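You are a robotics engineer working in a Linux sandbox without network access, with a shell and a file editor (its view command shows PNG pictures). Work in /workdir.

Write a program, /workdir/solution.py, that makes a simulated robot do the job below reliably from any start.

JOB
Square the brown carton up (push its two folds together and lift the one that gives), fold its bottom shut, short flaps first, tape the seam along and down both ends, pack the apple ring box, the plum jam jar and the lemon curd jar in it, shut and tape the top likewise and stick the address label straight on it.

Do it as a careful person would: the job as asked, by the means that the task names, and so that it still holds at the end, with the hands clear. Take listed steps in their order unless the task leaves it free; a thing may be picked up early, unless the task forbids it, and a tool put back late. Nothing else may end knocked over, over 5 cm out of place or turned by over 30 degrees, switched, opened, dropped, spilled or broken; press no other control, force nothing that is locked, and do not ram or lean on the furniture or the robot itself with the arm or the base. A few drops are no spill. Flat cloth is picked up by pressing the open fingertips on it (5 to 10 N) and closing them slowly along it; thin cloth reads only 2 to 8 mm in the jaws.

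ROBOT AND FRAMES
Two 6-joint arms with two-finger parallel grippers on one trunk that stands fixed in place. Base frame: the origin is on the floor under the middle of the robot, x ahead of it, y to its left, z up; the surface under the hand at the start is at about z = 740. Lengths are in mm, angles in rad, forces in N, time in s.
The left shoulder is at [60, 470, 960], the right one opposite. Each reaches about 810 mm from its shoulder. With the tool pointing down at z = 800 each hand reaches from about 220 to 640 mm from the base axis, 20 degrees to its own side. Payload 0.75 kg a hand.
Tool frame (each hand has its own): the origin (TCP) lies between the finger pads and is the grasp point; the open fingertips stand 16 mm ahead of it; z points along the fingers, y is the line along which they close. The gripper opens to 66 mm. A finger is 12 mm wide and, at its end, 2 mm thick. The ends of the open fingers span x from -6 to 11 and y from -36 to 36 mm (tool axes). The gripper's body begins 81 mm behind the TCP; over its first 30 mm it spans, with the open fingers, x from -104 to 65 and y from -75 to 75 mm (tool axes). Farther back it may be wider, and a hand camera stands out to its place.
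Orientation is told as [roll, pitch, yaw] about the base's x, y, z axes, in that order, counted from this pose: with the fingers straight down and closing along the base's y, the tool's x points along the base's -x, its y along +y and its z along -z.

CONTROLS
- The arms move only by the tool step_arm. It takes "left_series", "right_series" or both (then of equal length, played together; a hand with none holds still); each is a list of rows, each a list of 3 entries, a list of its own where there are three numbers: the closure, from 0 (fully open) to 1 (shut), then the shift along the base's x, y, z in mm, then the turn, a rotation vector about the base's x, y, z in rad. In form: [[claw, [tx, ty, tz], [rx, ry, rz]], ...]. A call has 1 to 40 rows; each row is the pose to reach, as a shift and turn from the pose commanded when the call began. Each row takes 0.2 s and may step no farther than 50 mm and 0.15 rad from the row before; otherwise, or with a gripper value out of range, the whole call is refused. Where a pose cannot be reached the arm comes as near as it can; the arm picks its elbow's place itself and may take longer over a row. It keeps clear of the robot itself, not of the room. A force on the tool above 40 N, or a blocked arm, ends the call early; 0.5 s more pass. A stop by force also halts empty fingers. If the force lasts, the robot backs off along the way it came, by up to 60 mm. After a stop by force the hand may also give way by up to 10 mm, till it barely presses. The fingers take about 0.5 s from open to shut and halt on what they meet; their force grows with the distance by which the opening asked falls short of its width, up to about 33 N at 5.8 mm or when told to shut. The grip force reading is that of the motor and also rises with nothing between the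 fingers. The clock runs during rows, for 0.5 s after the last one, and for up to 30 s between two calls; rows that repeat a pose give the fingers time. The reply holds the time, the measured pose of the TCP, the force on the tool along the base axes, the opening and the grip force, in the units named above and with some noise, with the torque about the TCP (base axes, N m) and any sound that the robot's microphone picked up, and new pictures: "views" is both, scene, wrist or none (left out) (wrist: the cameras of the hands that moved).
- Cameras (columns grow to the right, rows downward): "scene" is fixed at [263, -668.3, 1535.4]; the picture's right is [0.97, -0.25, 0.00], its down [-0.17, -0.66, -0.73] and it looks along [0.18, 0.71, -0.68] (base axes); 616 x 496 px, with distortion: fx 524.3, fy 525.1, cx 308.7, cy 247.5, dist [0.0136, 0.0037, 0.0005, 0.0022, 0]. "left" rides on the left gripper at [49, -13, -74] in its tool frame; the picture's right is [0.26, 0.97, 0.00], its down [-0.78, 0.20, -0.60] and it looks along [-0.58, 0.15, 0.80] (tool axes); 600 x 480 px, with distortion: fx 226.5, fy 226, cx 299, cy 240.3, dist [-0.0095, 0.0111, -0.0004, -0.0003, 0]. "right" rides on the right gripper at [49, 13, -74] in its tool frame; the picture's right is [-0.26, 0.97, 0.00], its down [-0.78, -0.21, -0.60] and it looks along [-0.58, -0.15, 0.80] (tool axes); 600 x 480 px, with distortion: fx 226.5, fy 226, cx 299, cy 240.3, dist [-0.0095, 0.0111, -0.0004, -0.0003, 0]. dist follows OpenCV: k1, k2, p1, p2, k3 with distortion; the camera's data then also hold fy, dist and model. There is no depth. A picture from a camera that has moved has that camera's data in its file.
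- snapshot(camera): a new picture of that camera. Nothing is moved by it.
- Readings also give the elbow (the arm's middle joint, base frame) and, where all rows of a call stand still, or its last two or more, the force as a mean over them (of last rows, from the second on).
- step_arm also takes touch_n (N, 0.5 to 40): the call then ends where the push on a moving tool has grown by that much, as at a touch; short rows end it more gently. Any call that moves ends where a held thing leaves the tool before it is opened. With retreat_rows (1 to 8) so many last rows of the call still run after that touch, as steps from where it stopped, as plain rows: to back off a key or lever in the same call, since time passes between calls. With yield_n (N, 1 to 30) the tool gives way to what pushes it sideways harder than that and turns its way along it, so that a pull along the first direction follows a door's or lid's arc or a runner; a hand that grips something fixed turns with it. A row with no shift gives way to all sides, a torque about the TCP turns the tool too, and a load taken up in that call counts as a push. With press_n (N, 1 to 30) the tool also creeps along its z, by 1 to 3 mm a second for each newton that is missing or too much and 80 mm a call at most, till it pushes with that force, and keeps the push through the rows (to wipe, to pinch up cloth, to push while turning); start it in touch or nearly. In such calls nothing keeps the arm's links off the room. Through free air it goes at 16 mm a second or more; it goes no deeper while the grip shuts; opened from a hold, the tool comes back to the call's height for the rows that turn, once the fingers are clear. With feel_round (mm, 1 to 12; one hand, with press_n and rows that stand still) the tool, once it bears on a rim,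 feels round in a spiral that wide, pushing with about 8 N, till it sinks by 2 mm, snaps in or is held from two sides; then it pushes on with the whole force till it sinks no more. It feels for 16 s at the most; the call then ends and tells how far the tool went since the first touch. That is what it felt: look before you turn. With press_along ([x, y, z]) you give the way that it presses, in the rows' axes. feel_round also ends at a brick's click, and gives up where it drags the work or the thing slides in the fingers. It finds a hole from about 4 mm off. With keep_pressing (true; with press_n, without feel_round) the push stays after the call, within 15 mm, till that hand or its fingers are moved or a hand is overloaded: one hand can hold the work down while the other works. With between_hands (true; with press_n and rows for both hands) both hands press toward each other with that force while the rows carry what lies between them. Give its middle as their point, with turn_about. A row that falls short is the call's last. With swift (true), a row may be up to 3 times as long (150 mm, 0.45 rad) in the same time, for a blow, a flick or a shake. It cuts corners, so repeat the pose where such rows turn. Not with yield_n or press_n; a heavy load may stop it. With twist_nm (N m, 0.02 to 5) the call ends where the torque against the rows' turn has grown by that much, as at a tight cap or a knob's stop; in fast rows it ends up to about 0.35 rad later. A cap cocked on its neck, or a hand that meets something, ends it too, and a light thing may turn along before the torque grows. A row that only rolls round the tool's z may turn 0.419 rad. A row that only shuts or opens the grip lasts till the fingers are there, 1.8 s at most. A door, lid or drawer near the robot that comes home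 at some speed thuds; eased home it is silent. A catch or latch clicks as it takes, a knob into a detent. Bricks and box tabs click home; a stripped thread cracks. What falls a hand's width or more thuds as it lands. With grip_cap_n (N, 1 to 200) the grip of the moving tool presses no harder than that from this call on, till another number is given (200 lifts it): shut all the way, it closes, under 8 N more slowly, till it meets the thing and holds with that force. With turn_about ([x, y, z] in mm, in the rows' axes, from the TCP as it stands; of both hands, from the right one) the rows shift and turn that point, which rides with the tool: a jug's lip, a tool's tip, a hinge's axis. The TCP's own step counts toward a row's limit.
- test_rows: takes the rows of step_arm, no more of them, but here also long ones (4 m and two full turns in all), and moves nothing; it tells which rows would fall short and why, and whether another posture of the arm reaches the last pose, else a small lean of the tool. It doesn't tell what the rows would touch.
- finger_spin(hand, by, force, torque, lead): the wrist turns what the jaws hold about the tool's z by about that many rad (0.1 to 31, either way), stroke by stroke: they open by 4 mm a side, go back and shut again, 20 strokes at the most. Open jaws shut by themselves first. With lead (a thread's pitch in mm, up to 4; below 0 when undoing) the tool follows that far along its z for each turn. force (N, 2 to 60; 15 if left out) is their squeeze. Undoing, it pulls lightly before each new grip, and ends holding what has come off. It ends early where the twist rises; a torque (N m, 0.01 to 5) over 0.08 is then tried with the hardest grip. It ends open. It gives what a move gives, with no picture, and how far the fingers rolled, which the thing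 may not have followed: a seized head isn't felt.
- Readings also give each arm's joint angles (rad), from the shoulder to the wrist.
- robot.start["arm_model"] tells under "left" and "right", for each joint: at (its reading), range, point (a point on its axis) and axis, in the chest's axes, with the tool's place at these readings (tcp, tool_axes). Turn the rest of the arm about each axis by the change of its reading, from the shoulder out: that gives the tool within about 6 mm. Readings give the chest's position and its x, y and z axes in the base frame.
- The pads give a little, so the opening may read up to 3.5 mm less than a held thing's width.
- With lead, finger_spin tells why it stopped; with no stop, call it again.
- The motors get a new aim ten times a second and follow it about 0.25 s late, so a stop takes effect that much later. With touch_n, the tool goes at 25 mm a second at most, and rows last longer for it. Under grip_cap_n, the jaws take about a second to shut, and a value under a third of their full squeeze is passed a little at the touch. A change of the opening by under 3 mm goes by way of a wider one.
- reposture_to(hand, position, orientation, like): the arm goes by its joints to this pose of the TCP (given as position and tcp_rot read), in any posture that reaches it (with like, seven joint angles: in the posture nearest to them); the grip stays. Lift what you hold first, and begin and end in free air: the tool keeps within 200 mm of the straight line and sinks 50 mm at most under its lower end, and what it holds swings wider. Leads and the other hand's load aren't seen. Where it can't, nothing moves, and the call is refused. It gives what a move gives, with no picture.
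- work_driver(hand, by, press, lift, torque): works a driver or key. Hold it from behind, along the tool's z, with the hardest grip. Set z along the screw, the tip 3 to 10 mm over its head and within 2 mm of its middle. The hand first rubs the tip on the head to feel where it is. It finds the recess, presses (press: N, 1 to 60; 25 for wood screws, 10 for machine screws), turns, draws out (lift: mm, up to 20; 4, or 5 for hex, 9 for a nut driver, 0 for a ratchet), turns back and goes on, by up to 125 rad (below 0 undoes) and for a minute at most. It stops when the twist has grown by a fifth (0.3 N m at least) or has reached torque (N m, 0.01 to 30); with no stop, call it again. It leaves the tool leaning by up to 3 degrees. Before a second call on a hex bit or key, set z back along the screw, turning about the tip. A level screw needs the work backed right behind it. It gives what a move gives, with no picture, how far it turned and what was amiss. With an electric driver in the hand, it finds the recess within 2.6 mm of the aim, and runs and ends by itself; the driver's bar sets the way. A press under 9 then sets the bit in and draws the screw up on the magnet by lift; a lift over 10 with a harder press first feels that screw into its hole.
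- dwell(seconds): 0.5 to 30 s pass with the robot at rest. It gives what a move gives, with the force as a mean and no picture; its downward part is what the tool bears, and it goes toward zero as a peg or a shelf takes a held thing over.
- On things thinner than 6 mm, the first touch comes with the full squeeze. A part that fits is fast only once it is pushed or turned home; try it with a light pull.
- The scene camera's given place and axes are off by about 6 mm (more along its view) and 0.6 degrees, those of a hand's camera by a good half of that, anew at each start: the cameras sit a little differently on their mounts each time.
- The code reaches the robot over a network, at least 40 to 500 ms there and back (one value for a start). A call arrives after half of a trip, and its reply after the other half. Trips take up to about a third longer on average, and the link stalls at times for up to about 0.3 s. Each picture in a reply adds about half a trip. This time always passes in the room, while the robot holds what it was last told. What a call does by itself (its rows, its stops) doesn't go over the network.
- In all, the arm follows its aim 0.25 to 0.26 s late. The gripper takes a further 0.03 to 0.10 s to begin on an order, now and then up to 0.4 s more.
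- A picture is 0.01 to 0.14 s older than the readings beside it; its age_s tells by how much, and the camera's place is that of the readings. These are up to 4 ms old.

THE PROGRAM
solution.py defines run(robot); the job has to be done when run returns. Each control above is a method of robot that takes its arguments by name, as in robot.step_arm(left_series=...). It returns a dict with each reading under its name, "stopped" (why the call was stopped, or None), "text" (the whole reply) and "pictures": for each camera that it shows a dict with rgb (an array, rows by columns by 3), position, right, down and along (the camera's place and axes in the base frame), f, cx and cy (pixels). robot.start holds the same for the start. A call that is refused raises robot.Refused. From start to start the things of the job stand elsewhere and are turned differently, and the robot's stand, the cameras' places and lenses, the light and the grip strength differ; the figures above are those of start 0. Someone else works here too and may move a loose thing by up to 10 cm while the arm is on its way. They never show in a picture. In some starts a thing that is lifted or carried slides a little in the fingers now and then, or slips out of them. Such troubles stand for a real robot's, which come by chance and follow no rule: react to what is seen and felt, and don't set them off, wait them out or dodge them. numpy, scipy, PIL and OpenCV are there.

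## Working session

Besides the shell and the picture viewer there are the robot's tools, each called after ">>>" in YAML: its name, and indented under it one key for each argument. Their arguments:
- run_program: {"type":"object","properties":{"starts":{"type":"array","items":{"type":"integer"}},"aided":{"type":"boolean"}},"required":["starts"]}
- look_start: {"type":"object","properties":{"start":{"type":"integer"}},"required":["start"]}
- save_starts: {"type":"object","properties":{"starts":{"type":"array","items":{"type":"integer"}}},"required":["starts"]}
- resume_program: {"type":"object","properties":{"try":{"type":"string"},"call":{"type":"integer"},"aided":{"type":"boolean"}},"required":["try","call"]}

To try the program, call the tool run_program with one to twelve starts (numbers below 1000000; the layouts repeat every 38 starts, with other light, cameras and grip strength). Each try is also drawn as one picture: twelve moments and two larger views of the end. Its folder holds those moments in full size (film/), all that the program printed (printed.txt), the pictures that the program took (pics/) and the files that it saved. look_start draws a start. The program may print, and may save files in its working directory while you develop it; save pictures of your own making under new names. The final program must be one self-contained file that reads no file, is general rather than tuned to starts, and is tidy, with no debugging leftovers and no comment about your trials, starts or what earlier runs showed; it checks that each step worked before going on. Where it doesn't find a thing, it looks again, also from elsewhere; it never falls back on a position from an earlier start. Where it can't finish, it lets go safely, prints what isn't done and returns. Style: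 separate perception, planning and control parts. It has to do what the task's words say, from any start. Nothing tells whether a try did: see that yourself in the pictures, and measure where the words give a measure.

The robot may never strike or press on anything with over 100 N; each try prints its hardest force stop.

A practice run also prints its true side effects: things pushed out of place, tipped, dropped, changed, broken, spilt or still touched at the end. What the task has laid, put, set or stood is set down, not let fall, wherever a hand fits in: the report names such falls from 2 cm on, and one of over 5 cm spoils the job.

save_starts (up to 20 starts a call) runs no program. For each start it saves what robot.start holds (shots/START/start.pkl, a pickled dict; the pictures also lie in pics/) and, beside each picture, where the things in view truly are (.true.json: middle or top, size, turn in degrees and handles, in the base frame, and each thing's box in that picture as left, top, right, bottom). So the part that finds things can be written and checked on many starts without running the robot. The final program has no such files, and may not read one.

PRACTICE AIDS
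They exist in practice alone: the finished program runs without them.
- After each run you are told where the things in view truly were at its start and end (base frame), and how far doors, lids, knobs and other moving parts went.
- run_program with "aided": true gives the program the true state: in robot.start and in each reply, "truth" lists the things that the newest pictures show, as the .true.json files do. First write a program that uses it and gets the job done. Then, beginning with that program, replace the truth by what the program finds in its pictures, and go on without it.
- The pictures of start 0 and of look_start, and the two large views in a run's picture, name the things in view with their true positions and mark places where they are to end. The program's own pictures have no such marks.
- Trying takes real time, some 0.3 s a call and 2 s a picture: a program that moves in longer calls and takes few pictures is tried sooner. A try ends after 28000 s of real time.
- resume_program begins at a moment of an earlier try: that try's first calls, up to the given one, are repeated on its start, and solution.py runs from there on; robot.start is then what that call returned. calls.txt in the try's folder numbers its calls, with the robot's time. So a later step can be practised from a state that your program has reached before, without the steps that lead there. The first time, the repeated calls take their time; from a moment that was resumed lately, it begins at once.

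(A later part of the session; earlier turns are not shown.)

View /workdir/tmp/a.png

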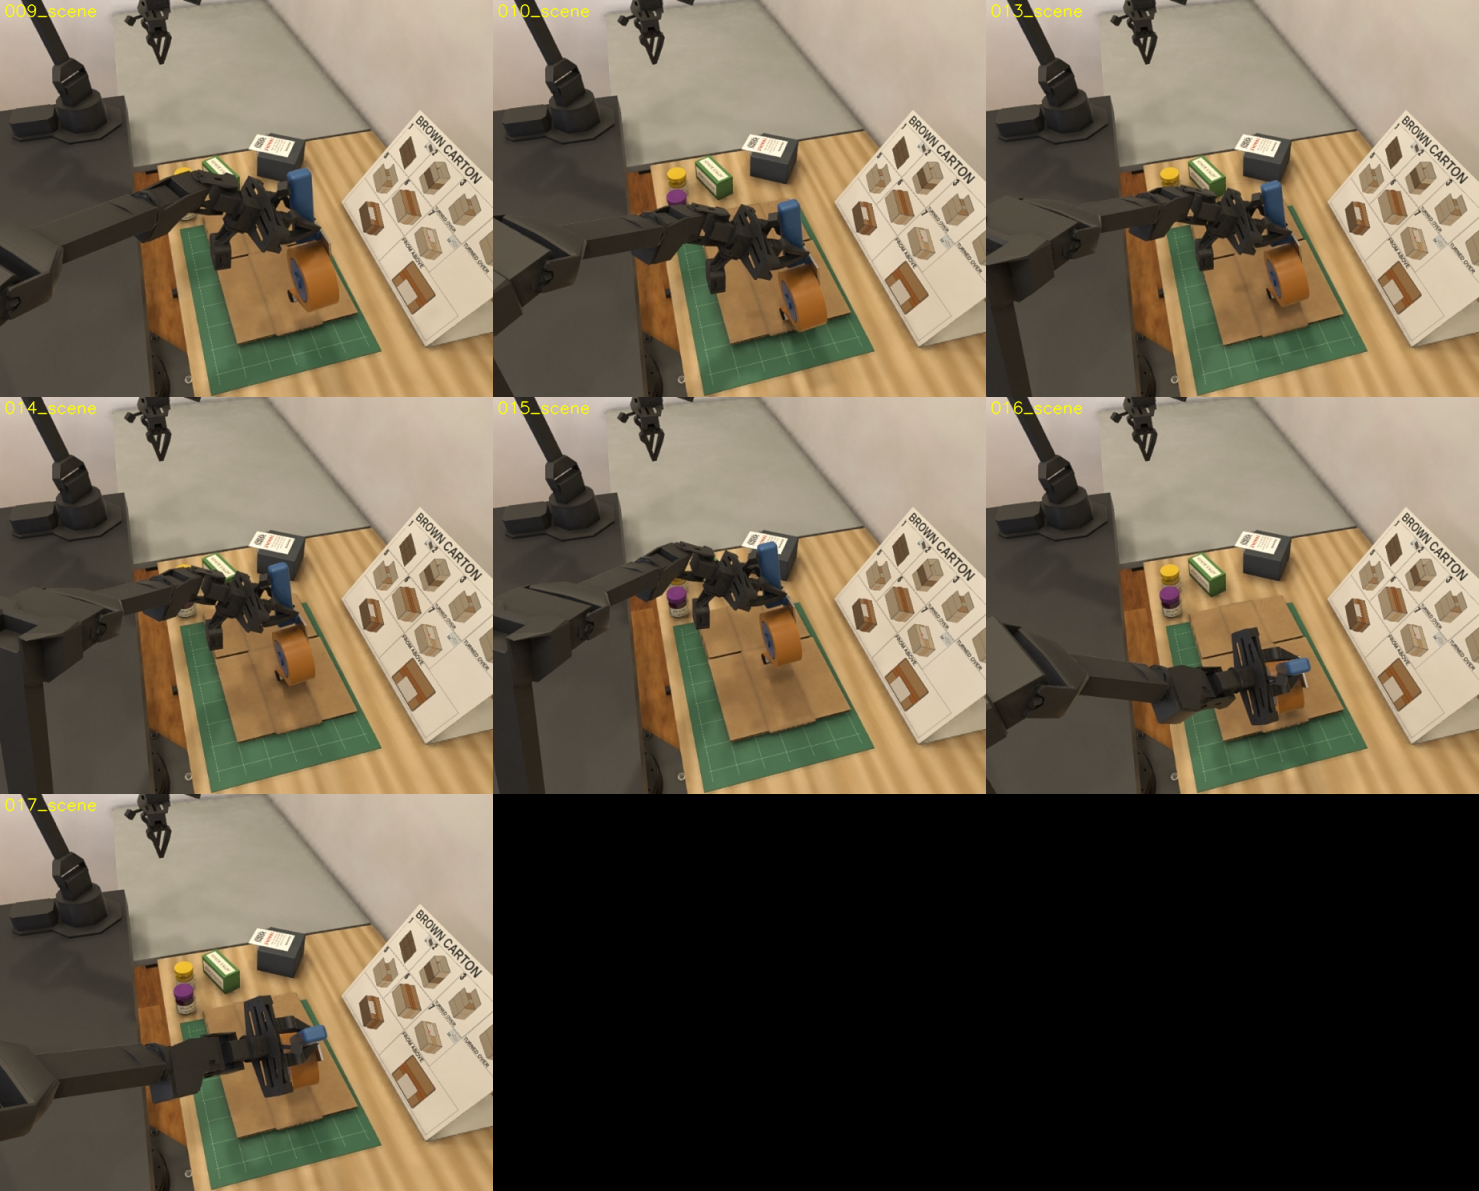

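```bash
cd /workdir; ls; ls dev runs | head -80; cat dev/kin.py dev/lib.py
```

```text
data
dev
pics
runs
shots
solution.py
start0
tmp
dev:
__pycache__
base0.py
cal.py
cal2.py
cal3.py
cal4.py
cal_start0.pkl
e1.py
e2.py
e3.py
e4.py
e5.py
e6.py
gun.py
gv.py
je.py
kin.py
lib.py
mk.sh
sq_ok.py
sv.py
vis.py

runs:
004_start0
005_start0
006_start0
007_start0
008_start0
009_start0
010_start0
010_start1
011_start0
011_start1
012_start0
013_start0
014_start0
015_start0
016_start0
017_start0
018_start0
019_start0
020_start0
021_start0
022_start0
023_start0
import numpy as np
from scipy.spatial.transform import Rotation as Rot
R0=np.diag([-1.,1,-1])
def rpy(r): return Rot.from_euler('xyz',r).as_matrix()@R0
def rv(R): return Rot.from_matrix(R).as_rotvec()
def ex(v): return Rot.from_rotvec(np.asarray(v,float)).as_matrix()
def Rz(a): return ex([0,0,np.radians(a)])
def Ry(a): return ex([0,np.radians(a),0])
def Rx(a): return ex([np.radians(a),0,0])
def unit(v): v=np.asarray(v,float); return v/np.linalg.norm(v)
def V(*a): return np.array(a,float)
def tool(z,y=None,x=None):
    z=unit(z)
    if y is not None:
        y=np.asarray(y,float); y=unit(y-z*(y@z)); x=np.cross(y,z)
    else:
        x=np.asarray(x,float); x=unit(x-z*(x@z)); y=np.cross(z,x)
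    return np.column_stack([x,y,z])
SH={'left':V(60,470,960),'right':V(60,-470,960)}
LO=V(-3.054,-1.815,0.035,-3.054,-1.833,-3.054); HI=V(3.054,1.222,3.107,3.054,2.199,3.054)
def _rz(a): c,s=np.cos(a),np.sin(a); return np.array([[c,-s,0],[s,c,0],[0,0,1]])
def _ry(a): c,s=np.cos(a),np.sin(a); return np.array([[c,0,s],[0,1,0],[-s,0,c]])
def fk(h,q,full=False):
    s=-1 if h=='left' else 1
    A=_rz(s*q[0])@_ry(q[1]); e=SH[h]+A@V(60,0,300)
    B=A@_ry(q[2]); w=e+B@V(0,0,300)
    C=B@_rz(s*q[3])@_ry(q[4])@_rz(s*q[5])
    p=w+C@V(0,0,200)
    return (p,C,e,w) if full else (p,C)
def ik(h,p,R,flip=False):
    s=-1 if h=='left' else 1
    w=p-R[:,2]*200-SH[h]; az=np.arctan2(w[1],w[0]); r=np.hypot(w[0],w[1]); d=np.linalg.norm(w)
    L1=np.hypot(60,300); a0=np.arctan2(60,300)
    c=(d*d-L1*L1-300*300)/(2*L1*300)
    if abs(c)>1: return None
    b=np.arccos(c); q2=b+a0
    q1=np.arctan2(r,w[2])-np.arctan2(300*np.sin(b),L1+300*np.cos(b))-a0
    M=(_rz(az)@_ry(q1+q2)).T@R
    t=np.arccos(np.clip(M[2,2],-1,1)); u=np.arctan2(M[1,2],M[0,2]); v=np.arctan2(M[2,1],-M[2,0])
    if flip: t=-t; u=u-np.sign(u)*np.pi; v=v-np.sign(v)*np.pi
    return V(s*az,q1,q2,s*u,t,s*v)
def ok(q): return q is not None and (q>LO).all() and (q<HI).all()
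CAM={'left':(V(49,-13,-74),np.column_stack([V(.26,.97,0),V(-.78,.2,-.6),V(-.58,.15,.8)])),
     'right':(V(49,13,-74),np.column_stack([V(-.26,.97,0),V(-.78,-.21,-.6),V(-.58,-.15,.8)]))}
def ortho(M): U,_,Vt=np.linalg.svd(M); return U@Vt
CAM={h:(c,ortho(M)) for h,(c,M) in CAM.items()}
def lookat(h,c,t,down):
    a=unit(np.asarray(t,float)-c); d=np.asarray(down,float); d=unit(d-a*(d@a)); r=np.cross(d,a)
    R=np.column_stack([r,d,a])@CAM[h][1].T
    return np.asarray(c,float)-R@CAM[h][0],R
import sys,json,pickle,os,time,cv2,re
from kin import *
np.set_printoptions(precision=1,suppress=True,linewidth=200)
H=('left','right'); Z=V(0,0,1); X=V(1,0,0); Y=V(0,1,0)
BAND=np.radians(V(.08,.66,.40,.18,.2,.15)); SOFT=np.radians(V(.95,.17,.12,.7,.6,2.0))
def tip(p,R,*g): return (np.asarray(p,float)-R[:,2]*16,R)+g
def grav(h,q,load=None):
    def U(q):
        p,R,e,w=fk(h,q,True); u=0.8*(.67*e)[2]+0.32*(e+.35*(w-e))[2]+0.41*(e+.85*(w-e))[2]+0.115*(w+R[:,2]*45)[2]+0.6*(w+R@V(-12,0,105))[2]
        return 9.81e-3*(u+(load[0]*(p+R@load[1])[2] if load else 0))
    u=U(q); return -np.array([(U(q+d)-u)/1e-5 for d in np.eye(6)*1e-5])
def torque(h,q,F,at=V(0,0,16)):
    def P(q): p,R=fk(h,q); return p+R@at
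    p=P(q); return np.array([(P(q+d)-p)@F/1e-5 for d in np.eye(6)*1e-5])*1e-3
def iknear(h,p,R,q0):
    c=[q for q in(ik(h,p,R),ik(h,p,R,True)) if q is not None]
    return min(c,key=lambda q:np.abs(q-q0).sum()) if c else None
class Bot:
    def __init__(s,robot,cal='/workdir/dev/cal_start0.pkl',state=None):
        s.r=robot; s.o=robot.start; s.n=0; s.cal=pickle.load(open(cal,'rb'))
        s.g={h:float(np.clip(1-s.o[h+'_finger_gap']/66,0,1)) for h in H}; s.load={h:None for h in H}
        s.push={h:np.zeros(3) for h in H}; s.dir={h:np.zeros(6) for h in H}; s.qd={h:s.q(h) for h in H}
        s.c={h:fk(h,s.q(h)-SOFT*grav(h,s.q(h))) for h in H}
        s.f=open('log.txt','w'); s.T={}; s.hist=[]; s.t0=time.time(); s.mem={}
        if s.o['time']>0:
            import glob
            for f in sorted(glob.glob('/workdir/runs/*/state.pkl'))[::-1]:
                st=pickle.load(open(f,'rb')); k=[k for k in st if abs(k[0]-s.o['time'])<.6 and np.abs(V(*k[1:])-np.r_[s.o['left_position'],s.o['right_position']]).max()<3]
                if k: s.c,s.g,s.dir,s.qd,s.load,s.n,s.T,s.mem,s.push=pickle.loads(st[k[0]]); s.log('state from',f,s.n); break
            else: s.log('NO STATE')
        s.st={}; s.take(s.o)
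    def log(s,*a): print(*a,file=s.f,flush=True)
    def keep(s):
        s.st[(s.o['time'],*s.o['left_position'],*s.o['right_position'])]=pickle.dumps((s.c,s.g,s.dir,s.qd,s.load,s.n,s.T,s.mem,s.push)); pickle.dump(s.st,open('state.pkl','wb'))
    def take(s,o):
        s.o=o
        for t in o.get('truth') or []: s.T[t['name'].replace('brown carton ','')]=t
        s.hist.append({k:v for k,v in o.items() if k not in('pictures',)}|{'n':s.n,'cams':{c:{k:v for k,v in p.items() if k!='rgb'} for c,p in (o.get('pictures') or {}).items()},'cmd':dict(s.c),'true':{h:s.pose(h) for h in H}})
        pickle.dump(s.hist,open('hist.pkl','wb')); s.keep()
    def q(s,h): return iknear(h,np.array(s.o[h+'_position'],float),rpy(s.o[h+'_tcp_rot']),np.delete(s.o[h+'_joint angles'],2))
    def true(s,h,q): p,R=fk(h,q+np.radians(s.cal[h][:6])); return p+s.cal[h][6:9],R
    def joints(s,h,p,R,near):
        q=iknear(h,p-s.cal[h][6:9],R,near); return None if q is None else q-np.radians(s.cal[h][:6])
    def pose(s,h): return s.true(h,s.q(h))
    def aim(s,h): return s.true(h,s.qd[h])
    def force(s,h): return np.array(s.o[h+'_wrist_force'])
    def rows(s,h,way,step,turn):
        q=s.qd[h]; p,R=s.aim(h); g=s.g[h]; out=[]
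        for w in way:
            if isinstance(w,np.ndarray):
                n=1
                while True:
                    P=[fk(h,q+(w-q)*i/n) for i in range(n+1)]
                    if all(np.linalg.norm(a[0]-e[0])<step and np.linalg.norm(rv(a[1]@e[1].T))<turn for a,e in zip(P,P[1:])): break
                    n+=1
                out+=[(q+(w-q)*(i+1)/n,g) for i in range(n)]; q=w; p,R=s.true(h,q); continue
            p1=p if w[0] is None else np.asarray(w[0],float); R1=R if len(w)<2 or w[1] is None else w[1]; g1=g if len(w)<3 else w[2]
            d=p1-p; v=rv(R1@R.T); n=max(1,int(np.ceil(max(np.linalg.norm(d)/step,np.linalg.norm(v)/turn)-1e-6)))
            for i in range(n):
                q1=s.joints(h,p+d*(i+1)/n,ex(v*(i+1)/n)@R,q)
                if not ok(q1): raise RuntimeError('unreach %s %s %s'%(h,p+d*(i+1)/n,q1))
                q=q1; out.append((q,g1))
            p,R,g=p1,R1,g1
        return out
    def J(s,h,p,R,flip=False):
        q=ik(h,np.asarray(p,float)-s.cal[h][6:9],R,flip)
        if not ok(q): raise RuntimeError('unreach J %s %s %s'%(h,p,q))
        return q-np.radians(s.cal[h][:6])
    def go(s,left=None,right=None,step=30,turn=0.1,hold=1,views=None,tag=None,fl=None,fr=None,least=1,**kw):
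        W={h:(w if isinstance(w,list) else [w]) for h,w in(('left',left),('right',right)) if w is not None}
        Rw={h:s.rows(h,w,step,turn) for h,w in W.items()}
        m=max(least,*map(len,Rw.values())); n=m+hold; C={}; F1={'left':fl,'right':fr}
        for h in Rw:
            Rw[h]+=[Rw[h][-1]]*(n-len(Rw[h])); d=s.dir[h]; q0=s.qd[h]; C[h]=[]
            for i,(q,g) in enumerate(Rw[h]):
                f=s.push[h] if F1[h] is None else s.push[h]+(F1[h]-s.push[h])*min(1,(i+1)/m)
                d=np.clip(d+(q-q0)/np.radians(.12),-1,1); q0=q
                C[h].append((fk(h,q+BAND*d+SOFT*(torque(h,q,f)-grav(h,q,s.load[h]))),g,q,d,f))
        for k in range(0,n,40):
            a={h+'_series':[[float(g),[float(x) for x in p-s.c[h][0]],[float(x) for x in rv(R@s.c[h][1].T)]] for (p,R),g,*_ in C[h][k:k+40]] for h in Rw}
            if views and k+40>=n: a['views']=views
            s.o=o=s.r.step_arm(**a,**kw); s.n+=1
            m=re.search(r'row (\d+)',o['stopped'] or ''); i=int(m.group(1))-1 if m else -1
            for h in Rw: s.c[h],s.g[h],s.qd[h],s.dir[h],s.push[h]=C[h][k:k+40][i]
            if o['stopped']:
                s.log('   STOP #%d'%s.n,o['stopped'][:130])
                for h in Rw: s.lost(h)
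            elif 'press_n' in kw or 'yield_n' in kw:
                for h in Rw: s.lost(h)
            s.take(o)
            if o['stopped']: break
        s.say(tag,Rw)
        return s.o
    def lost(s,h):
        s.qd[h]=q=s.q(h); s.c[h]=fk(h,q); s.push[h]=np.zeros(3)
    def sync(s,h):
        q=s.q(h); c=fk(h,q-SOFT*grav(h,q,s.load[h]))
        o=s.r.reposture_to(hand=h,position=[float(x) for x in c[0]],orientation=[float(x) for x in Rot.from_matrix(c[1]@R0).as_euler('xyz')],like=[float(x) for x in np.insert(q,2,0)])
        s.n+=1; s.c[h]=c; s.qd[h]=q; s.dir[h]=np.zeros(6); s.take(o)
    def say(s,tag,hs=H):
        if tag is None: return
        for h in hs:
            p,R=s.pose(h); a=s.aim(h); s.log('#%d %s'%(s.n,tag),h[0],p,'e',p-a[0],np.degrees(rv(R@a[1].T)).round(0).astype(int),'F',s.force(h).round(0).astype(int),'gap',s.o[h+'_finger_gap'])
        ex_=[l for l in s.o['text'].split('\n') if not l.startswith(('left','right','time','chest','pictures','truth','stop'))]
        if ex_: s.log('   txt',' | '.join(ex_)[:300])
    def snap(s,cam):
        o=s.r.snapshot(camera=cam); s.n+=1; s.take({**s.o,**o}); return o
    def wait(s,t): o=s.r.dwell(seconds=t); s.n+=1; s.take(o)
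    def tp(s,h): p,R=s.pose(h); return p+R[:,2]*16
    def frame(s):
        o=np.array(s.T['brown carton']['centre']); u=np.array(s.T['right wall']['pivot'])-o; u=unit(V(u[0],u[1],0)); return o,u,V(-u[1],u[0],0)
    def carton(s,tag=''):
        T=s.T; c=T.get('brown carton',{}); cur={t['name'][13:] for t in s.o.get('truth') or []}
        s.log('   ',tag,'C',[int(x) for x in c.get('centre')],int(c.get('yaw')),c.get('tilt'),' '.join('%s%s%.0f'%(''.join(w[0] for w in k.split()[:-1])+('W' if 'wall' in k else ''),'=' if k in cur else '~',t['now']) for k,t in sorted(T.items()) if 'now' in t and k!='back wall' and (abs(t['now'])>2 or 'wall' in k)))
    def thing(s,n):
        t=s.T.get(n,{}); s.log('    ',n,t.get('centre'),t.get('yaw'),t.get('tilt'),t.get('size'),t.get('handles'))
def variant():
    f='/workdir/tmp/counter'; n=int(open(f).read()) if os.path.exists(f) else 0
    open(f,'w').write(str(n+1)); return n
def settle(b,n=2,tol=.6,**aims):
    for _ in range(n):
        W={}
        for h,(p,R,*g) in aims.items():
            e=b.pose(h)[0]-p
            if np.abs(e).max()>tol: W[h]=(b.aim(h)[0]-e,R)
        if not W: return
        b.go(**W,hold=1)
```

```bash
cd /workdir; cat dev/sq_ok.py dev/gun.py dev/e6.py; cat shots/0/pics/000_scene.true.json
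```

```text
from lib import *
def run(robot):
    b=Bot(robot)
    def th(): return b.T['left wall']['now']
    def cz(): p,R=b.pose('right'); return (p+R@V(-3.3,0,16))[2]
    def st(t): b.log(t,'L',b.tp('left').round(),b.force('left').round(),'R',b.tp('right').round(),b.force('right').round(),'cz',cz().round(1),'th',th(),b.T['brown carton']['centre'],'hinge',b.T['back wall']['pivot'][2])
    for n,dz in enumerate((0,1.5,-1.5,3,0)):
        o,u,v=b.frame(); o[2]=742
        def RL(t): t=np.radians(t); return tool(u*np.sin(t)-Z*np.cos(t),y=v)
        def RR(t): t=np.radians(t); return tool(-u*np.sin(t)-Z*np.cos(t),y=-v)
        def dirn(a): return u*np.cos(np.radians(a))+Z*np.sin(np.radians(a))
        L=o-u*105; Rf=o+u*265; zr=8.9+dz-2.1; b.log('== dz',dz)
        if n==0: b.go(left=[tip(L-u*16+Z*150,RL(10),.4)],right=[tip(Rf+u*16+Z*150,RR(20),.4)],hold=3)
        b.go(left=tip(L-u*14+Z*20,RL(15)),right=tip(Rf+u*12+Z*20,RR(40)),fl=0*u,fr=0*u,hold=2)
        a=tip(Rf+u*8+Z*zr,RR(40))
        b.go(left=tip(L-u*6-Z*4,RL(15)),right=a,step=6); settle(b,right=a); st('hov')
        b.go(left=tip(L-u*3-Z*4,RL(15)),right=(b.aim('right')[0]-u*6,),fl=u*6,fr=-u*8,least=4,step=6);st('in')
        for ph,f in ((4,12),(8,16),(12,19)):
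            b.go(right=tip(L+dirn(ph)*372+Z*zr,RR(40)),fl=u*f*.7,fr=-dirn(ph)*f,step=8); st('p%d'%ph)
            if th()>5: break
        if th()>5: break
        b.go(right=tip(Rf+u*2+Z*(zr+2),RR(40)),fl=u*5,fr=-u*7,step=8)
    else: return
    o,u,v=b.frame(); o[2]=742; piv=o+u*105
    for a,ph,f,tl,tr,vw in ((35,3,10,15,40,0),(50,10,10,18,35,0),(60,20,10,18,30,0),(75,30,10,18,25,0),(90,37,10,20,22,1),(105,42,10,24,20,0),(115,45,10,28,20,1),(105,42,6,24,20,0),(90,37,4,20,20,0),(80,25,3,20,20,0),(70,15,2,20,20,1),(60,5,2,20,20,0),(50,0,1,20,20,1)):
        l=piv+210*dirn(180-ph); r=piv+160*dirn(a-ph); d=unit(l-r)
        b.go(left=tip(l+d*5-Z*0,RL(tl)),right=tip(r-d*4+Z*1,RR(tr)),fl=-d*f,fr=d*f,step=8,views='scene' if vw else None); st('a%d'%a)
        if th()<5: return
    b.go(left=(b.aim('left')[0]-u*30+Z*30,),right=(b.aim('right')[0]+u*80,),step=8,views='scene'); b.carton()
    b.wait(10); b.snap('scene'); b.carton()
from lib import *
ROLLER=V(139,-52,0)
def gunframe(b):
    t=b.T['blue tape gun']; return np.array(t['centre']),Rz(t['yaw'])
def graspT(s=-52,tau=30,w=-2):
    a=np.radians(tau); return V(s,-16,w),tool(V(np.sin(a),0,-np.cos(a)),y=Y)
def gunR(d,al):
    w=np.cross(Z,d); n=-Z; s=ex(-w*np.radians(al))@n
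    return np.column_stack([s,np.cross(w,s),w])
def gtool(c,G,g): return (c+G@(g[0]-ROLLER),G@g[1])
def roller(b,g,h='right'):
    p,R=b.pose(h); G=R@g[1].T; return p+G@(ROLLER-g[0]),G
from gun import *
def run(robot):
    b=Bot(robot); h='right'
    c=V(487,-477,769); G=Rz(19); g=graspT()
    p,R=c+G@g[0],G@g[1]
    def st(t):
        r,G=roller(b,g); T=b.T.get('blue tape gun',{}); b.log('#%d'%b.n,t,'rol',r.round(),'ctr',(r-G@ROLLER).round(),'true',T.get('centre'),T.get('yaw'),T.get('tilt'),'F',b.force(h).round(),b.o['right_moment'],'gap',b.o['right_finger_gap'],b.T['brown carton']['centre'])
    b.go(left=(V(300,300,1100),),right=[b.J(h,p+Z*120,R)],views='wrist')
    b.go(right=[(p+Z*40,R,.2)],hold=2); b.go(right=(p,R),step=8,views='wrist'); st('at')
    b.go(right=(p,R,1),hold=4); st('grip')
    b.load[h]=(.3,g[1].T@(V(30,-5,0)-g[0]))
    b.go(right=(p+Z*60,R),step=8,views='wrist'); st('lift')
    b.go(right=(p+Z*200,R),step=20)
    d=Y; c0=V(465,-250,755+12)
    b.go(right=[b.J(h,*gtool(c0+Z*80,gunR(d,-10),g))],views='both'); st('up')
    b.go(right=gtool(c0+Z*15,gunR(d,-10),g),step=10,views='scene'); st('near')
    b.go(right=gtool(c0-Z*6,gunR(d,-10),g),step=4,hold=3); st('press')
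    for k in (30,60,100): b.go(right=gtool(c0-Z*6+d*k,gunR(d,-10),g),step=6,views='scene' if k!=30 else None); st('drag')
    b.go(right=gtool(c0+Z*40+d*120,gunR(d,-10),g),step=6,views='scene'); st('raise')
    b.go(right=gtool(c0+Z*40+d*120,gunR(d,35),g),step=6,turn=.06,views='scene'); st('tilt')
    b.go(right=gtool(c0+Z*100+d*130,gunR(d,35),g),step=10,views='scene'); st('away')
    b.log(b.o['text'][-600:]); b.log([k for k in b.T])
{"time_s": 0.0, "things": [{"name": "brown carton", "centre": [465.0, -14.0, 744.0], "size": [210.0, 96.0, 4.0], "yaw": -89.0, "tilt": 0, "foot_top_z": [742.0, 745.0]}, {"name": "apple ring box", "centre": [408.0, 199.0, 771.0], "size": [115.0, 50.0, 62.0], "yaw": 111.0, "tilt": 0, "foot_top_z": [740.0, 802.0], "box": [253, 194, 300, 251]}, {"name": "brown carton inside", "top": [422.0, -15.0, 825.0], "size": [198.0, 148.0], "yaw": -89.0}, {"name": "plum jam jar", "centre": [296.0, 109.0, 775.0], "size": [54.0, 54.0, 70.0], "yaw": 28.0, "tilt": 0, "foot_top_z": [740.0, 810.0], "box": [216, 236, 245, 277]}, {"name": "lemon curd jar", "centre": [309.0, 197.0, 775.0], "size": [54.0, 54.0, 70.0], "yaw": 20.0, "tilt": 0, "foot_top_z": [740.0, 810.0], "box": [218, 209, 244, 243]}, {"name": "address label", "centre": [569.0, 248.0, 815.0], "size": [76.0, 114.0, 0.0], "yaw": -124.0, "tilt": 0, "foot_top_z": [814.0, 816.0], "box": [310, 168, 368, 197]}, {"name": "brown carton left bottom flap", "centre": [379.0, 9.0, 750.0], "handles": [[347.0, -17.0, 751.0]], "moves": "turns", "axis": [0.02, -1.0, 0.03], "pivot": [420.0, 10.0, 750.0], "now": 0.0, "shut_open": [90.0, 0.0], "box": [254, 263, 312, 327]}, {"name": "brown carton front bottom flap", "centre": [376.0, -16.0, 744.0], "handles": [[343.0, 18.0, 744.0]], "moves": "turns", "axis": [-0.02, 1.0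, 0.0], "pivot": [416.0, -15.0, 744.0], "now": 0.0, "shut_open": [90.0, 0.0], "box": [252, 272, 310, 352]}, {"name": "brown carton back bottom flap", "centre": [379.0, -176.0, 753.0], "handles": [[347.0, -210.0, 753.0]], "moves": "turns", "axis": [0.02, -1.0, 0.0], "pivot": [419.0, -175.0, 753.0], "now": 0.0, "shut_open": [90.0, 0.0], "box": [269, 320, 345, 431]}, {"name": "brown carton left wall", "centre": [464.0, 11.0, 750.0], "moves": "turns", "axis": [-1.0, -0.02, 0.0], "pivot": [466.0, -69.0, 751.0], "now": 2.0, "shut_open": [90.0, 0.0], "box": [291, 254, 358, 318]}, {"name": "brown carton right bottom flap", "centre": [383.0, -201.0, 747.0], "handles": [[350.0, -176.0, 746.0]], "moves": "turns", "axis": [-0.02, 1.0, -0.03], "pivot": [424.0, -200.0, 747.0], "now": -0.0, "shut_open": [90.0, 0.0], "box": [298, 418, 345, 431]}, {"name": "brown carton back wall", "centre": [467.0, -174.0, 753.0], "moves": "turns", "axis": [-1.0, -0.02, 0.0], "pivot": [469.0, -279.0, 751.0], "now": 178.0, "shut_open": [90.0, 0.0], "box": [310, 307, 403, 419]}, {"name": "brown carton right wall", "centre": [468.0, -199.0, 747.0], "moves": "turns", "axis": [-1.0, -0.02, 0.0], "pivot": [466.0, -119.0, 745.0], "now": 2.0, "shut_open": [90.0, 0.0], "box": [347, 406, 401, 420]}, {"name": "brown carton left top flap", "centre": [549.0, 13.0, 750.0], "handles": [[581.0, 13.0, 750.0]], "moves": "turns", "axis": [-0.02, 1.0, -0.03], "pivot": [508.0, 12.0, 750.0], "now": 0.0, "shut_open": [90.0, 0.0], "box": [333, 248, 396, 307]}, {"name": "brown carton front top flap", "centre": [553.0, -12.0, 744.0], "handles": [[586.0, -12.0, 744.0]], "moves": "turns", "axis": [0.02, -1.0, 0.0], "pivot": [513.0, -13.0, 744.0], "now": 0.0, "shut_open": [90.0, 0.0], "box": [359, 248, 397, 309]}, {"name": "brown carton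 back top flap", "centre": [556.0, -172.0, 753.0], "handles": [[589.0, -172.0, 753.0]], "moves": "turns", "axis": [-0.02, 1.0, 0.0], "pivot": [516.0, -173.0, 753.0], "now": 0.0, "shut_open": [90.0, 0.0], "box": [360, 300, 448, 403]}]}
```

View /workdir/start0/pics/000_scene.png

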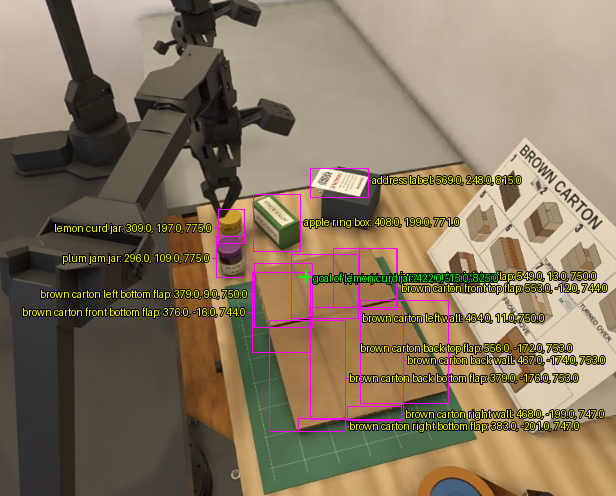

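```bash
cd /workdir; ls runs/023_start0 runs/023_start0/pics runs/023_start0/film data/* | head -120; cat runs/023_start0/log.txt; cat runs/023_start0/printed.txt
```

```text
data/cal0:
000_left.json
000_left.png
000_right.json
000_right.png
000_scene.json
000_scene.png
001_scene.json
001_scene.png
002_left.json
002_left.png
003_left.json
003_left.png
005_left.json
005_left.png
007_left.json
007_left.png
008_left.json
008_left.png
010_left.json
010_left.png
011_left.json
011_left.png
013_left.json
013_left.png
015_left.json
015_left.png
016_left.json
016_left.png
018_left.json
018_left.png
020_left.json
020_left.png
021_left.json
021_left.png
023_left.json
023_left.png
024_left.json
024_left.png
026_left.json
026_left.png
028_left.json
028_left.png
029_left.json
029_left.png
031_left.json
031_left.png
032_left.json
032_left.png
034_left.json
034_left.png
036_left.json
036_left.png
039_right.json
039_right.png
040_right.json
040_right.png
042_right.json
042_right.png
043_right.json
043_right.png
045_right.json
045_right.png
046_right.json
046_right.png
048_right.json
048_right.png
050_right.json
050_right.png
051_right.json
051_right.png
053_right.json
053_right.png
054_right.json
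054_right.png
055_right.json
055_right.png
057_right.json
057_right.png
058_right.json
058_right.png
059_right.json
059_right.png
061_right.json
061_right.png
062_right.json
062_right.png
064_right.json
064_right.png
065_right.json
065_right.png
066_right.json
066_right.png
068_right.json
068_right.png
069_right.json
069_right.png
fit.pkl
hist.pkl

data/cal1:
000_left.json
000_left.png
000_right.json
000_right.png
000_scene.json
000_scene.png
001_scene.json
001_scene.png
002_left.json
002_left.png
003_left.json
003_left.png
005_left.json
005_left.png
007_left.json
007_left.png
008_left.json
008_left.png
010_left.json
#3 at rol [ 634. -483.  763.] ctr [ 486. -478.  764.] true [487.0, -477.0, 769.0] 19.0 0 F [-3.  0.  2.] [-0.11, 0.01, 0.01] gap 53.0 [465.0, -14.0, 744.0]
#4 grip rol [ 635. -483.  762.] ctr [ 486. -478.  764.] true [487.0, -477.0, 769.0] 18.0 0 F [-2.  0.  2.] [-0.04, -0.23, -0.1] gap 21.5 [465.0, -14.0, 744.0]
#5 lift rol [ 633. -481.  820.] ctr [ 485. -477.  822.] true [487.0, -475.0, 822.0] 19.0 6 F [ 1.  0. -8.] [-0.27, 0.21, -0.1] gap 21.5 [465.0, -14.0, 744.0]
#7 up rol [ 464. -249.  841.] ctr [ 464. -277.  986.] true [465.0, -278.0, 987.0] -59.0 95 F [-4. -4. -4.] [0.19, 0.0, 0.07] gap 21.5 [465.0, -14.0, 744.0]
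#8 near rol [ 465. -248.  777.] ctr [ 464. -276.  923.] true [466.0, -278.0, 923.0] -57.0 96 F [ 0.  1. -2.] [0.12, -0.04, -0.1] gap 21.5 [465.0, -14.0, 744.0]
#9 press rol [ 470. -247.  765.] ctr [ 468. -275.  910.] true [468.0, -276.0, 911.0] -54.0 96 F [-0. -0.  7.] [0.15, 0.26, 0.02] gap 21.5 [465.0, -14.0, 747.0]
#10 drag rol [ 472. -223.  765.] ctr [ 469. -249.  911.] true [470.0, -251.0, 912.0] -57.0 96 F [-2. -4.  3.] [-0.01, 0.07, 0.1] gap 21.5 [465.0, -14.0, 747.0]
#11 drag rol [ 472. -194.  766.] ctr [ 469. -220.  912.] true [470.0, -221.0, 913.0] -57.0 96 F [-2. -4.  5.] [-0.06, 0.02, 0.1] gap 21.5 [465.0, -14.0, 747.0]
#12 drag rol [ 472. -155.  767.] ctr [ 470. -181.  914.] true [470.0, -182.0, 914.0] -58.0 96 F [-2. -4.  5.] [-0.08, 0.07, 0.13] gap 21.5 [465.0, -14.0, 747.0]
#13 raise rol [ 464. -131.  798.] ctr [ 464. -158.  944.] true [464.0, -159.0, 945.0] -62.0 95 F [ 1.  0. -8.] [0.16, -0.05, 0.07] gap 21.5 [465.0, -14.0, 744.0]
#14 tilt rol [ 465. -131.  802.] ctr [ 465. -253.  886.] true [466.0, -254.0, 886.0] 81.0 95 F [ 3.  1. -4.] [-0.1, 0.13, 0.0] gap 21.5 [465.0, -14.0, 744.0]
#15 away rol [ 464. -121.  858.] ctr [ 464. -243.  942.] true [465.0, -245.0, 942.0] 81.0 95 F [ 0.  1. -8.] [-0.1, -0.13, -0.04] gap 21.5 [465.0, -14.0, 744.0]
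 66.0
left_grasp_force: 0.1
left_joint angles: [0.609, -0.209, 0.0, 1.665, 0.005, 1.695, 0.609]
left_elbow: [55.3, 470.4, 1265.2]
right_position: [464.9, -251.5, 993.3]
right_tcp_rot: [-0.967, 0.769, 2.368]
right_wrist_force: [0.5, 0.9, -7.9]
right_moment: [-0.1, -0.13, -0.04]
right_finger_gap: 21.5
right_grasp_force: 32.7
right_joint angles: [0.588, -0.044, 0.0, 2.288, -2.4, 0.325, 0.087]
right_elbow: [100.7, -445.9, 1262.8]
right joints allow a turn about the tool's z of: [2.967, -3.142]
chest position: [-0.0, 0.1, 960.0]
chest axes: [[1.0, 0.0, -0.0001], [0.0, 1.0, 0.0], [0.0001, 0.0, 1.0]]
['brown carton', 'apple ring box', 'inside', 'plum jam jar', 'lemon curd jar', 'address label', 'left bottom flap', 'front bottom flap', 'back bottom flap', 'left wall', 'right bottom flap', 'back wall', 'right wall', 'left top flap', 'front top flap', 'back top flap', 'blue tape gun', 'yellow t-shirt', 'right top flap', 'label feeder']
```

```bash
cd /workdir; ls runs/023_start0; ls runs/023_start0/pics runs/023_start0/film 2>&1 | tr '\n' ' '; ls data/gun | tr '\n' ' '; cat tmp/grid.py tmp/g.py dev/vis.py
```

```text
calls.txt
film
film.png
hist.pkl
log.txt
pics
printed.txt
solution.py
state.pkl
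runs/023_start0/film: 00_0s.png 01_6s.png 02_12s.png 03_24s.png 04_27s.png 05_33s.png 06_33s.png 07_36s.png 08_39s.png 09_45s.png 10_48s.png 11_48s.png  runs/023_start0/pics: 000_left.json 000_left.png 000_right.json 000_right.png 000_scene.json 000_scene.png 001_left.json 001_left.png 001_right.json 001_right.png 004_right.json 004_right.png 007_right.json 007_right.png 009_right.json 009_right.png 009_scene.json 009_scene.png 010_scene.json 010_scene.png 013_scene.json 013_scene.png 014_scene.json 014_scene.png 015_scene.json 015_scene.png 016_scene.json 016_scene.png 017_scene.json 017_scene.png 000_right.json 000_right.png 001_right.json 001_right.png 002_right.json 002_right.png 004_right.json 004_right.png #!/usr/bin/env python3
# usage: grid.py out cols scale files...   (wrist pictures are turned upright)
import sys,cv2,numpy as np,os
out,cols,sc=sys.argv[1],int(sys.argv[2]),float(sys.argv[3])
ims=[]
for f in sys.argv[4:]:
    im=cv2.imread(f)
    if im is None: print('missing',f); continue
    b=os.path.basename(f)
    if ('_left' in b or '_right' in b): im=im[::-1,::-1].copy()
    im=cv2.resize(im,None,fx=sc,fy=sc,interpolation=cv2.INTER_CUBIC if sc>1 else cv2.INTER_AREA)
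    cv2.putText(im,b[:-4],(4,16),0,0.55,(0,255,255),1,cv2.LINE_AA)
    ims.append(im)
H=max(i.shape[0] for i in ims);W=max(i.shape[1] for i in ims)
ims=[cv2.copyMakeBorder(i,0,H-i.shape[0],0,W-i.shape[1],0) for i in ims]
while len(ims)%cols: ims.append(np.zeros_like(ims[0]))
cv2.imwrite(out,np.vstack([np.hstack(ims[k:k+cols]) for k in range(0,len(ims),cols)]))
import sys; sys.path.insert(0,'/workdir/dev')
from vis import *
import pickle
cal=pickle.load(open('dev/cal_start0.pkl','rb')); print({k:np.round(v,2) for k,v in cal.items()})
hist=pickle.load(open('runs/022_start0/hist.pkl','rb'))
def cam(n,f):
    c=loadpic(f); H=[h for h in hist if h['n']==n][0]
    pr=np.array(H['right_position']); Rr=rpy(H['right_tcp_rot']); p,R=H['true']['right']
    c.p=p+R@(Rr.T@(c.p-pr)+cal['right'][9:12]); c.R=R@ex(np.radians(cal['right'][12:15]))@Rr.T@c.R
    return c
c=cam(1,'data/gun/001_right')
o=V(487,-477,0); a=np.radians(19); e1=V(np.cos(a),np.sin(a),0); e2=V(-np.sin(a),np.cos(a),0)
ims=[]
for z in (794,742):
    s=np.arange(-170,170,.25); t=np.arange(70,-70,-.25); S,T=np.meshgrid(s,t)
    uv=c.proj(o+S[...,None]*e1+T[...,None]*e2+V(0,0,z)).reshape(*S.shape,2).astype(np.float32)
    im=cv2.remap(c.rgb,uv[...,0],uv[...,1],cv2.INTER_CUBIC); im=(255*(im/255.)**.7).astype('uint8')
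    for k in range(-160,170,20): cv2.line(im,((k+170)*4,0),((k+170)*4,12),(255,0,0)); cv2.putText(im,str(k),((k+170)*4-10,26),0,.4,(255,0,0))
    for k in range(-60,70,20): cv2.line(im,(0,(70-k)*4),(12,(70-k)*4),(255,0,0)); cv2.putText(im,str(k),(14,(70-k)*4+4),0,.4,(255,0,0))
    ims.append(im)
save('tmp/a.png',np.vstack(ims))
im=cv2.imread('data/gun/002_right.png')[::-1,::-1][170:300,240:350]; im2=cv2.imread('data/gun/004_right.png')[::-1,::-1][50:230,315:425]
g=lambda a,k:cv2.resize((255*(a/255.)**.6).astype('uint8'),(110*k,780),interpolation=cv2.INTER_CUBIC)
cv2.imwrite('tmp/b.png',np.hstack([g(im,6),g(im2,4)]))
import json,cv2,pickle,glob,os
from kin import *
class Cam:
    def __init__(s,d,rgb=None):
        s.p=np.array(d['position'],float); s.R=ortho(np.column_stack([d['right'],d['down'],d['along']]))
        s.K=np.array([[d['f'],0,d['cx']],[0,d.get('fy',d['f']),d['cy']],[0,0,1.]]); s.D=np.array(d.get('dist',[0]*5),float); s.rgb=rgb
    def proj(s,P):
        X=(np.asarray(P,float).reshape(-1,3)-s.p)@s.R
        z=np.maximum(X[:,2],1e-3); x,y=X[:,0]/z,X[:,1]/z; r=np.minimum(x*x+y*y,4); k1,k2,p1,p2,_=s.D; k=1+k1*r+k2*r*r
        return np.column_stack([s.K[0,0]*(x*k+2*p1*x*y+p2*(r+2*x*x))+s.K[0,2],s.K[1,1]*(y*k+p1*(r+2*y*y)+2*p2*x*y)+s.K[1,2]])
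    def ray(s,uv):
        n=cv2.undistortPoints(np.asarray(uv,float).reshape(-1,1,2),s.K,s.D).reshape(-1,2)
        return np.column_stack([n,np.ones(len(n))])@s.R.T
    def hit(s,uv,z):
        d=s.ray(uv); return s.p+d*((z-s.p[2])/d[:,2])[:,None]
    def ortho(s,x0,x1,y0,y1,z,res=1.0):
        xs=np.arange(x1,x0,-res); ys=np.arange(y1,y0,-res)
        X,Y=np.meshgrid(xs,ys,indexing='ij'); uv=s.proj(np.stack([X,Y,np.full_like(X,z)],-1)).reshape(*X.shape,2).astype(np.float32)
        return cv2.remap(s.rgb,uv[...,0],uv[...,1],cv2.INTER_CUBIC)
def loadpic(f):
    f=f.replace('.png','')
    return Cam(json.load(open(f+'.json')),cv2.imread(f+'.png')[:,:,::-1].copy())
def save(f,rgb): cv2.imwrite(f,rgb[:,:,::-1])
```

```bash
cd /workdir; python3 - <<'E'
import cv2,numpy as np
ims=[]
for n in ('010','014','015','016'):
    im=cv2.imread(f'runs/023_start0/pics/{n}_scene.png')[200:480,220:500]
    ims.append(cv2.resize((255*(im/255.)**.8).astype('uint8'),None,fx=2.2,fy=2.2,interpolation=cv2.INTER_CUBIC))
cv2.imwrite('tmp/a.png',np.vstack([np.hstack(ims[:2]),np.hstack(ims[2:])]))
E
```

```text
(no output)
```

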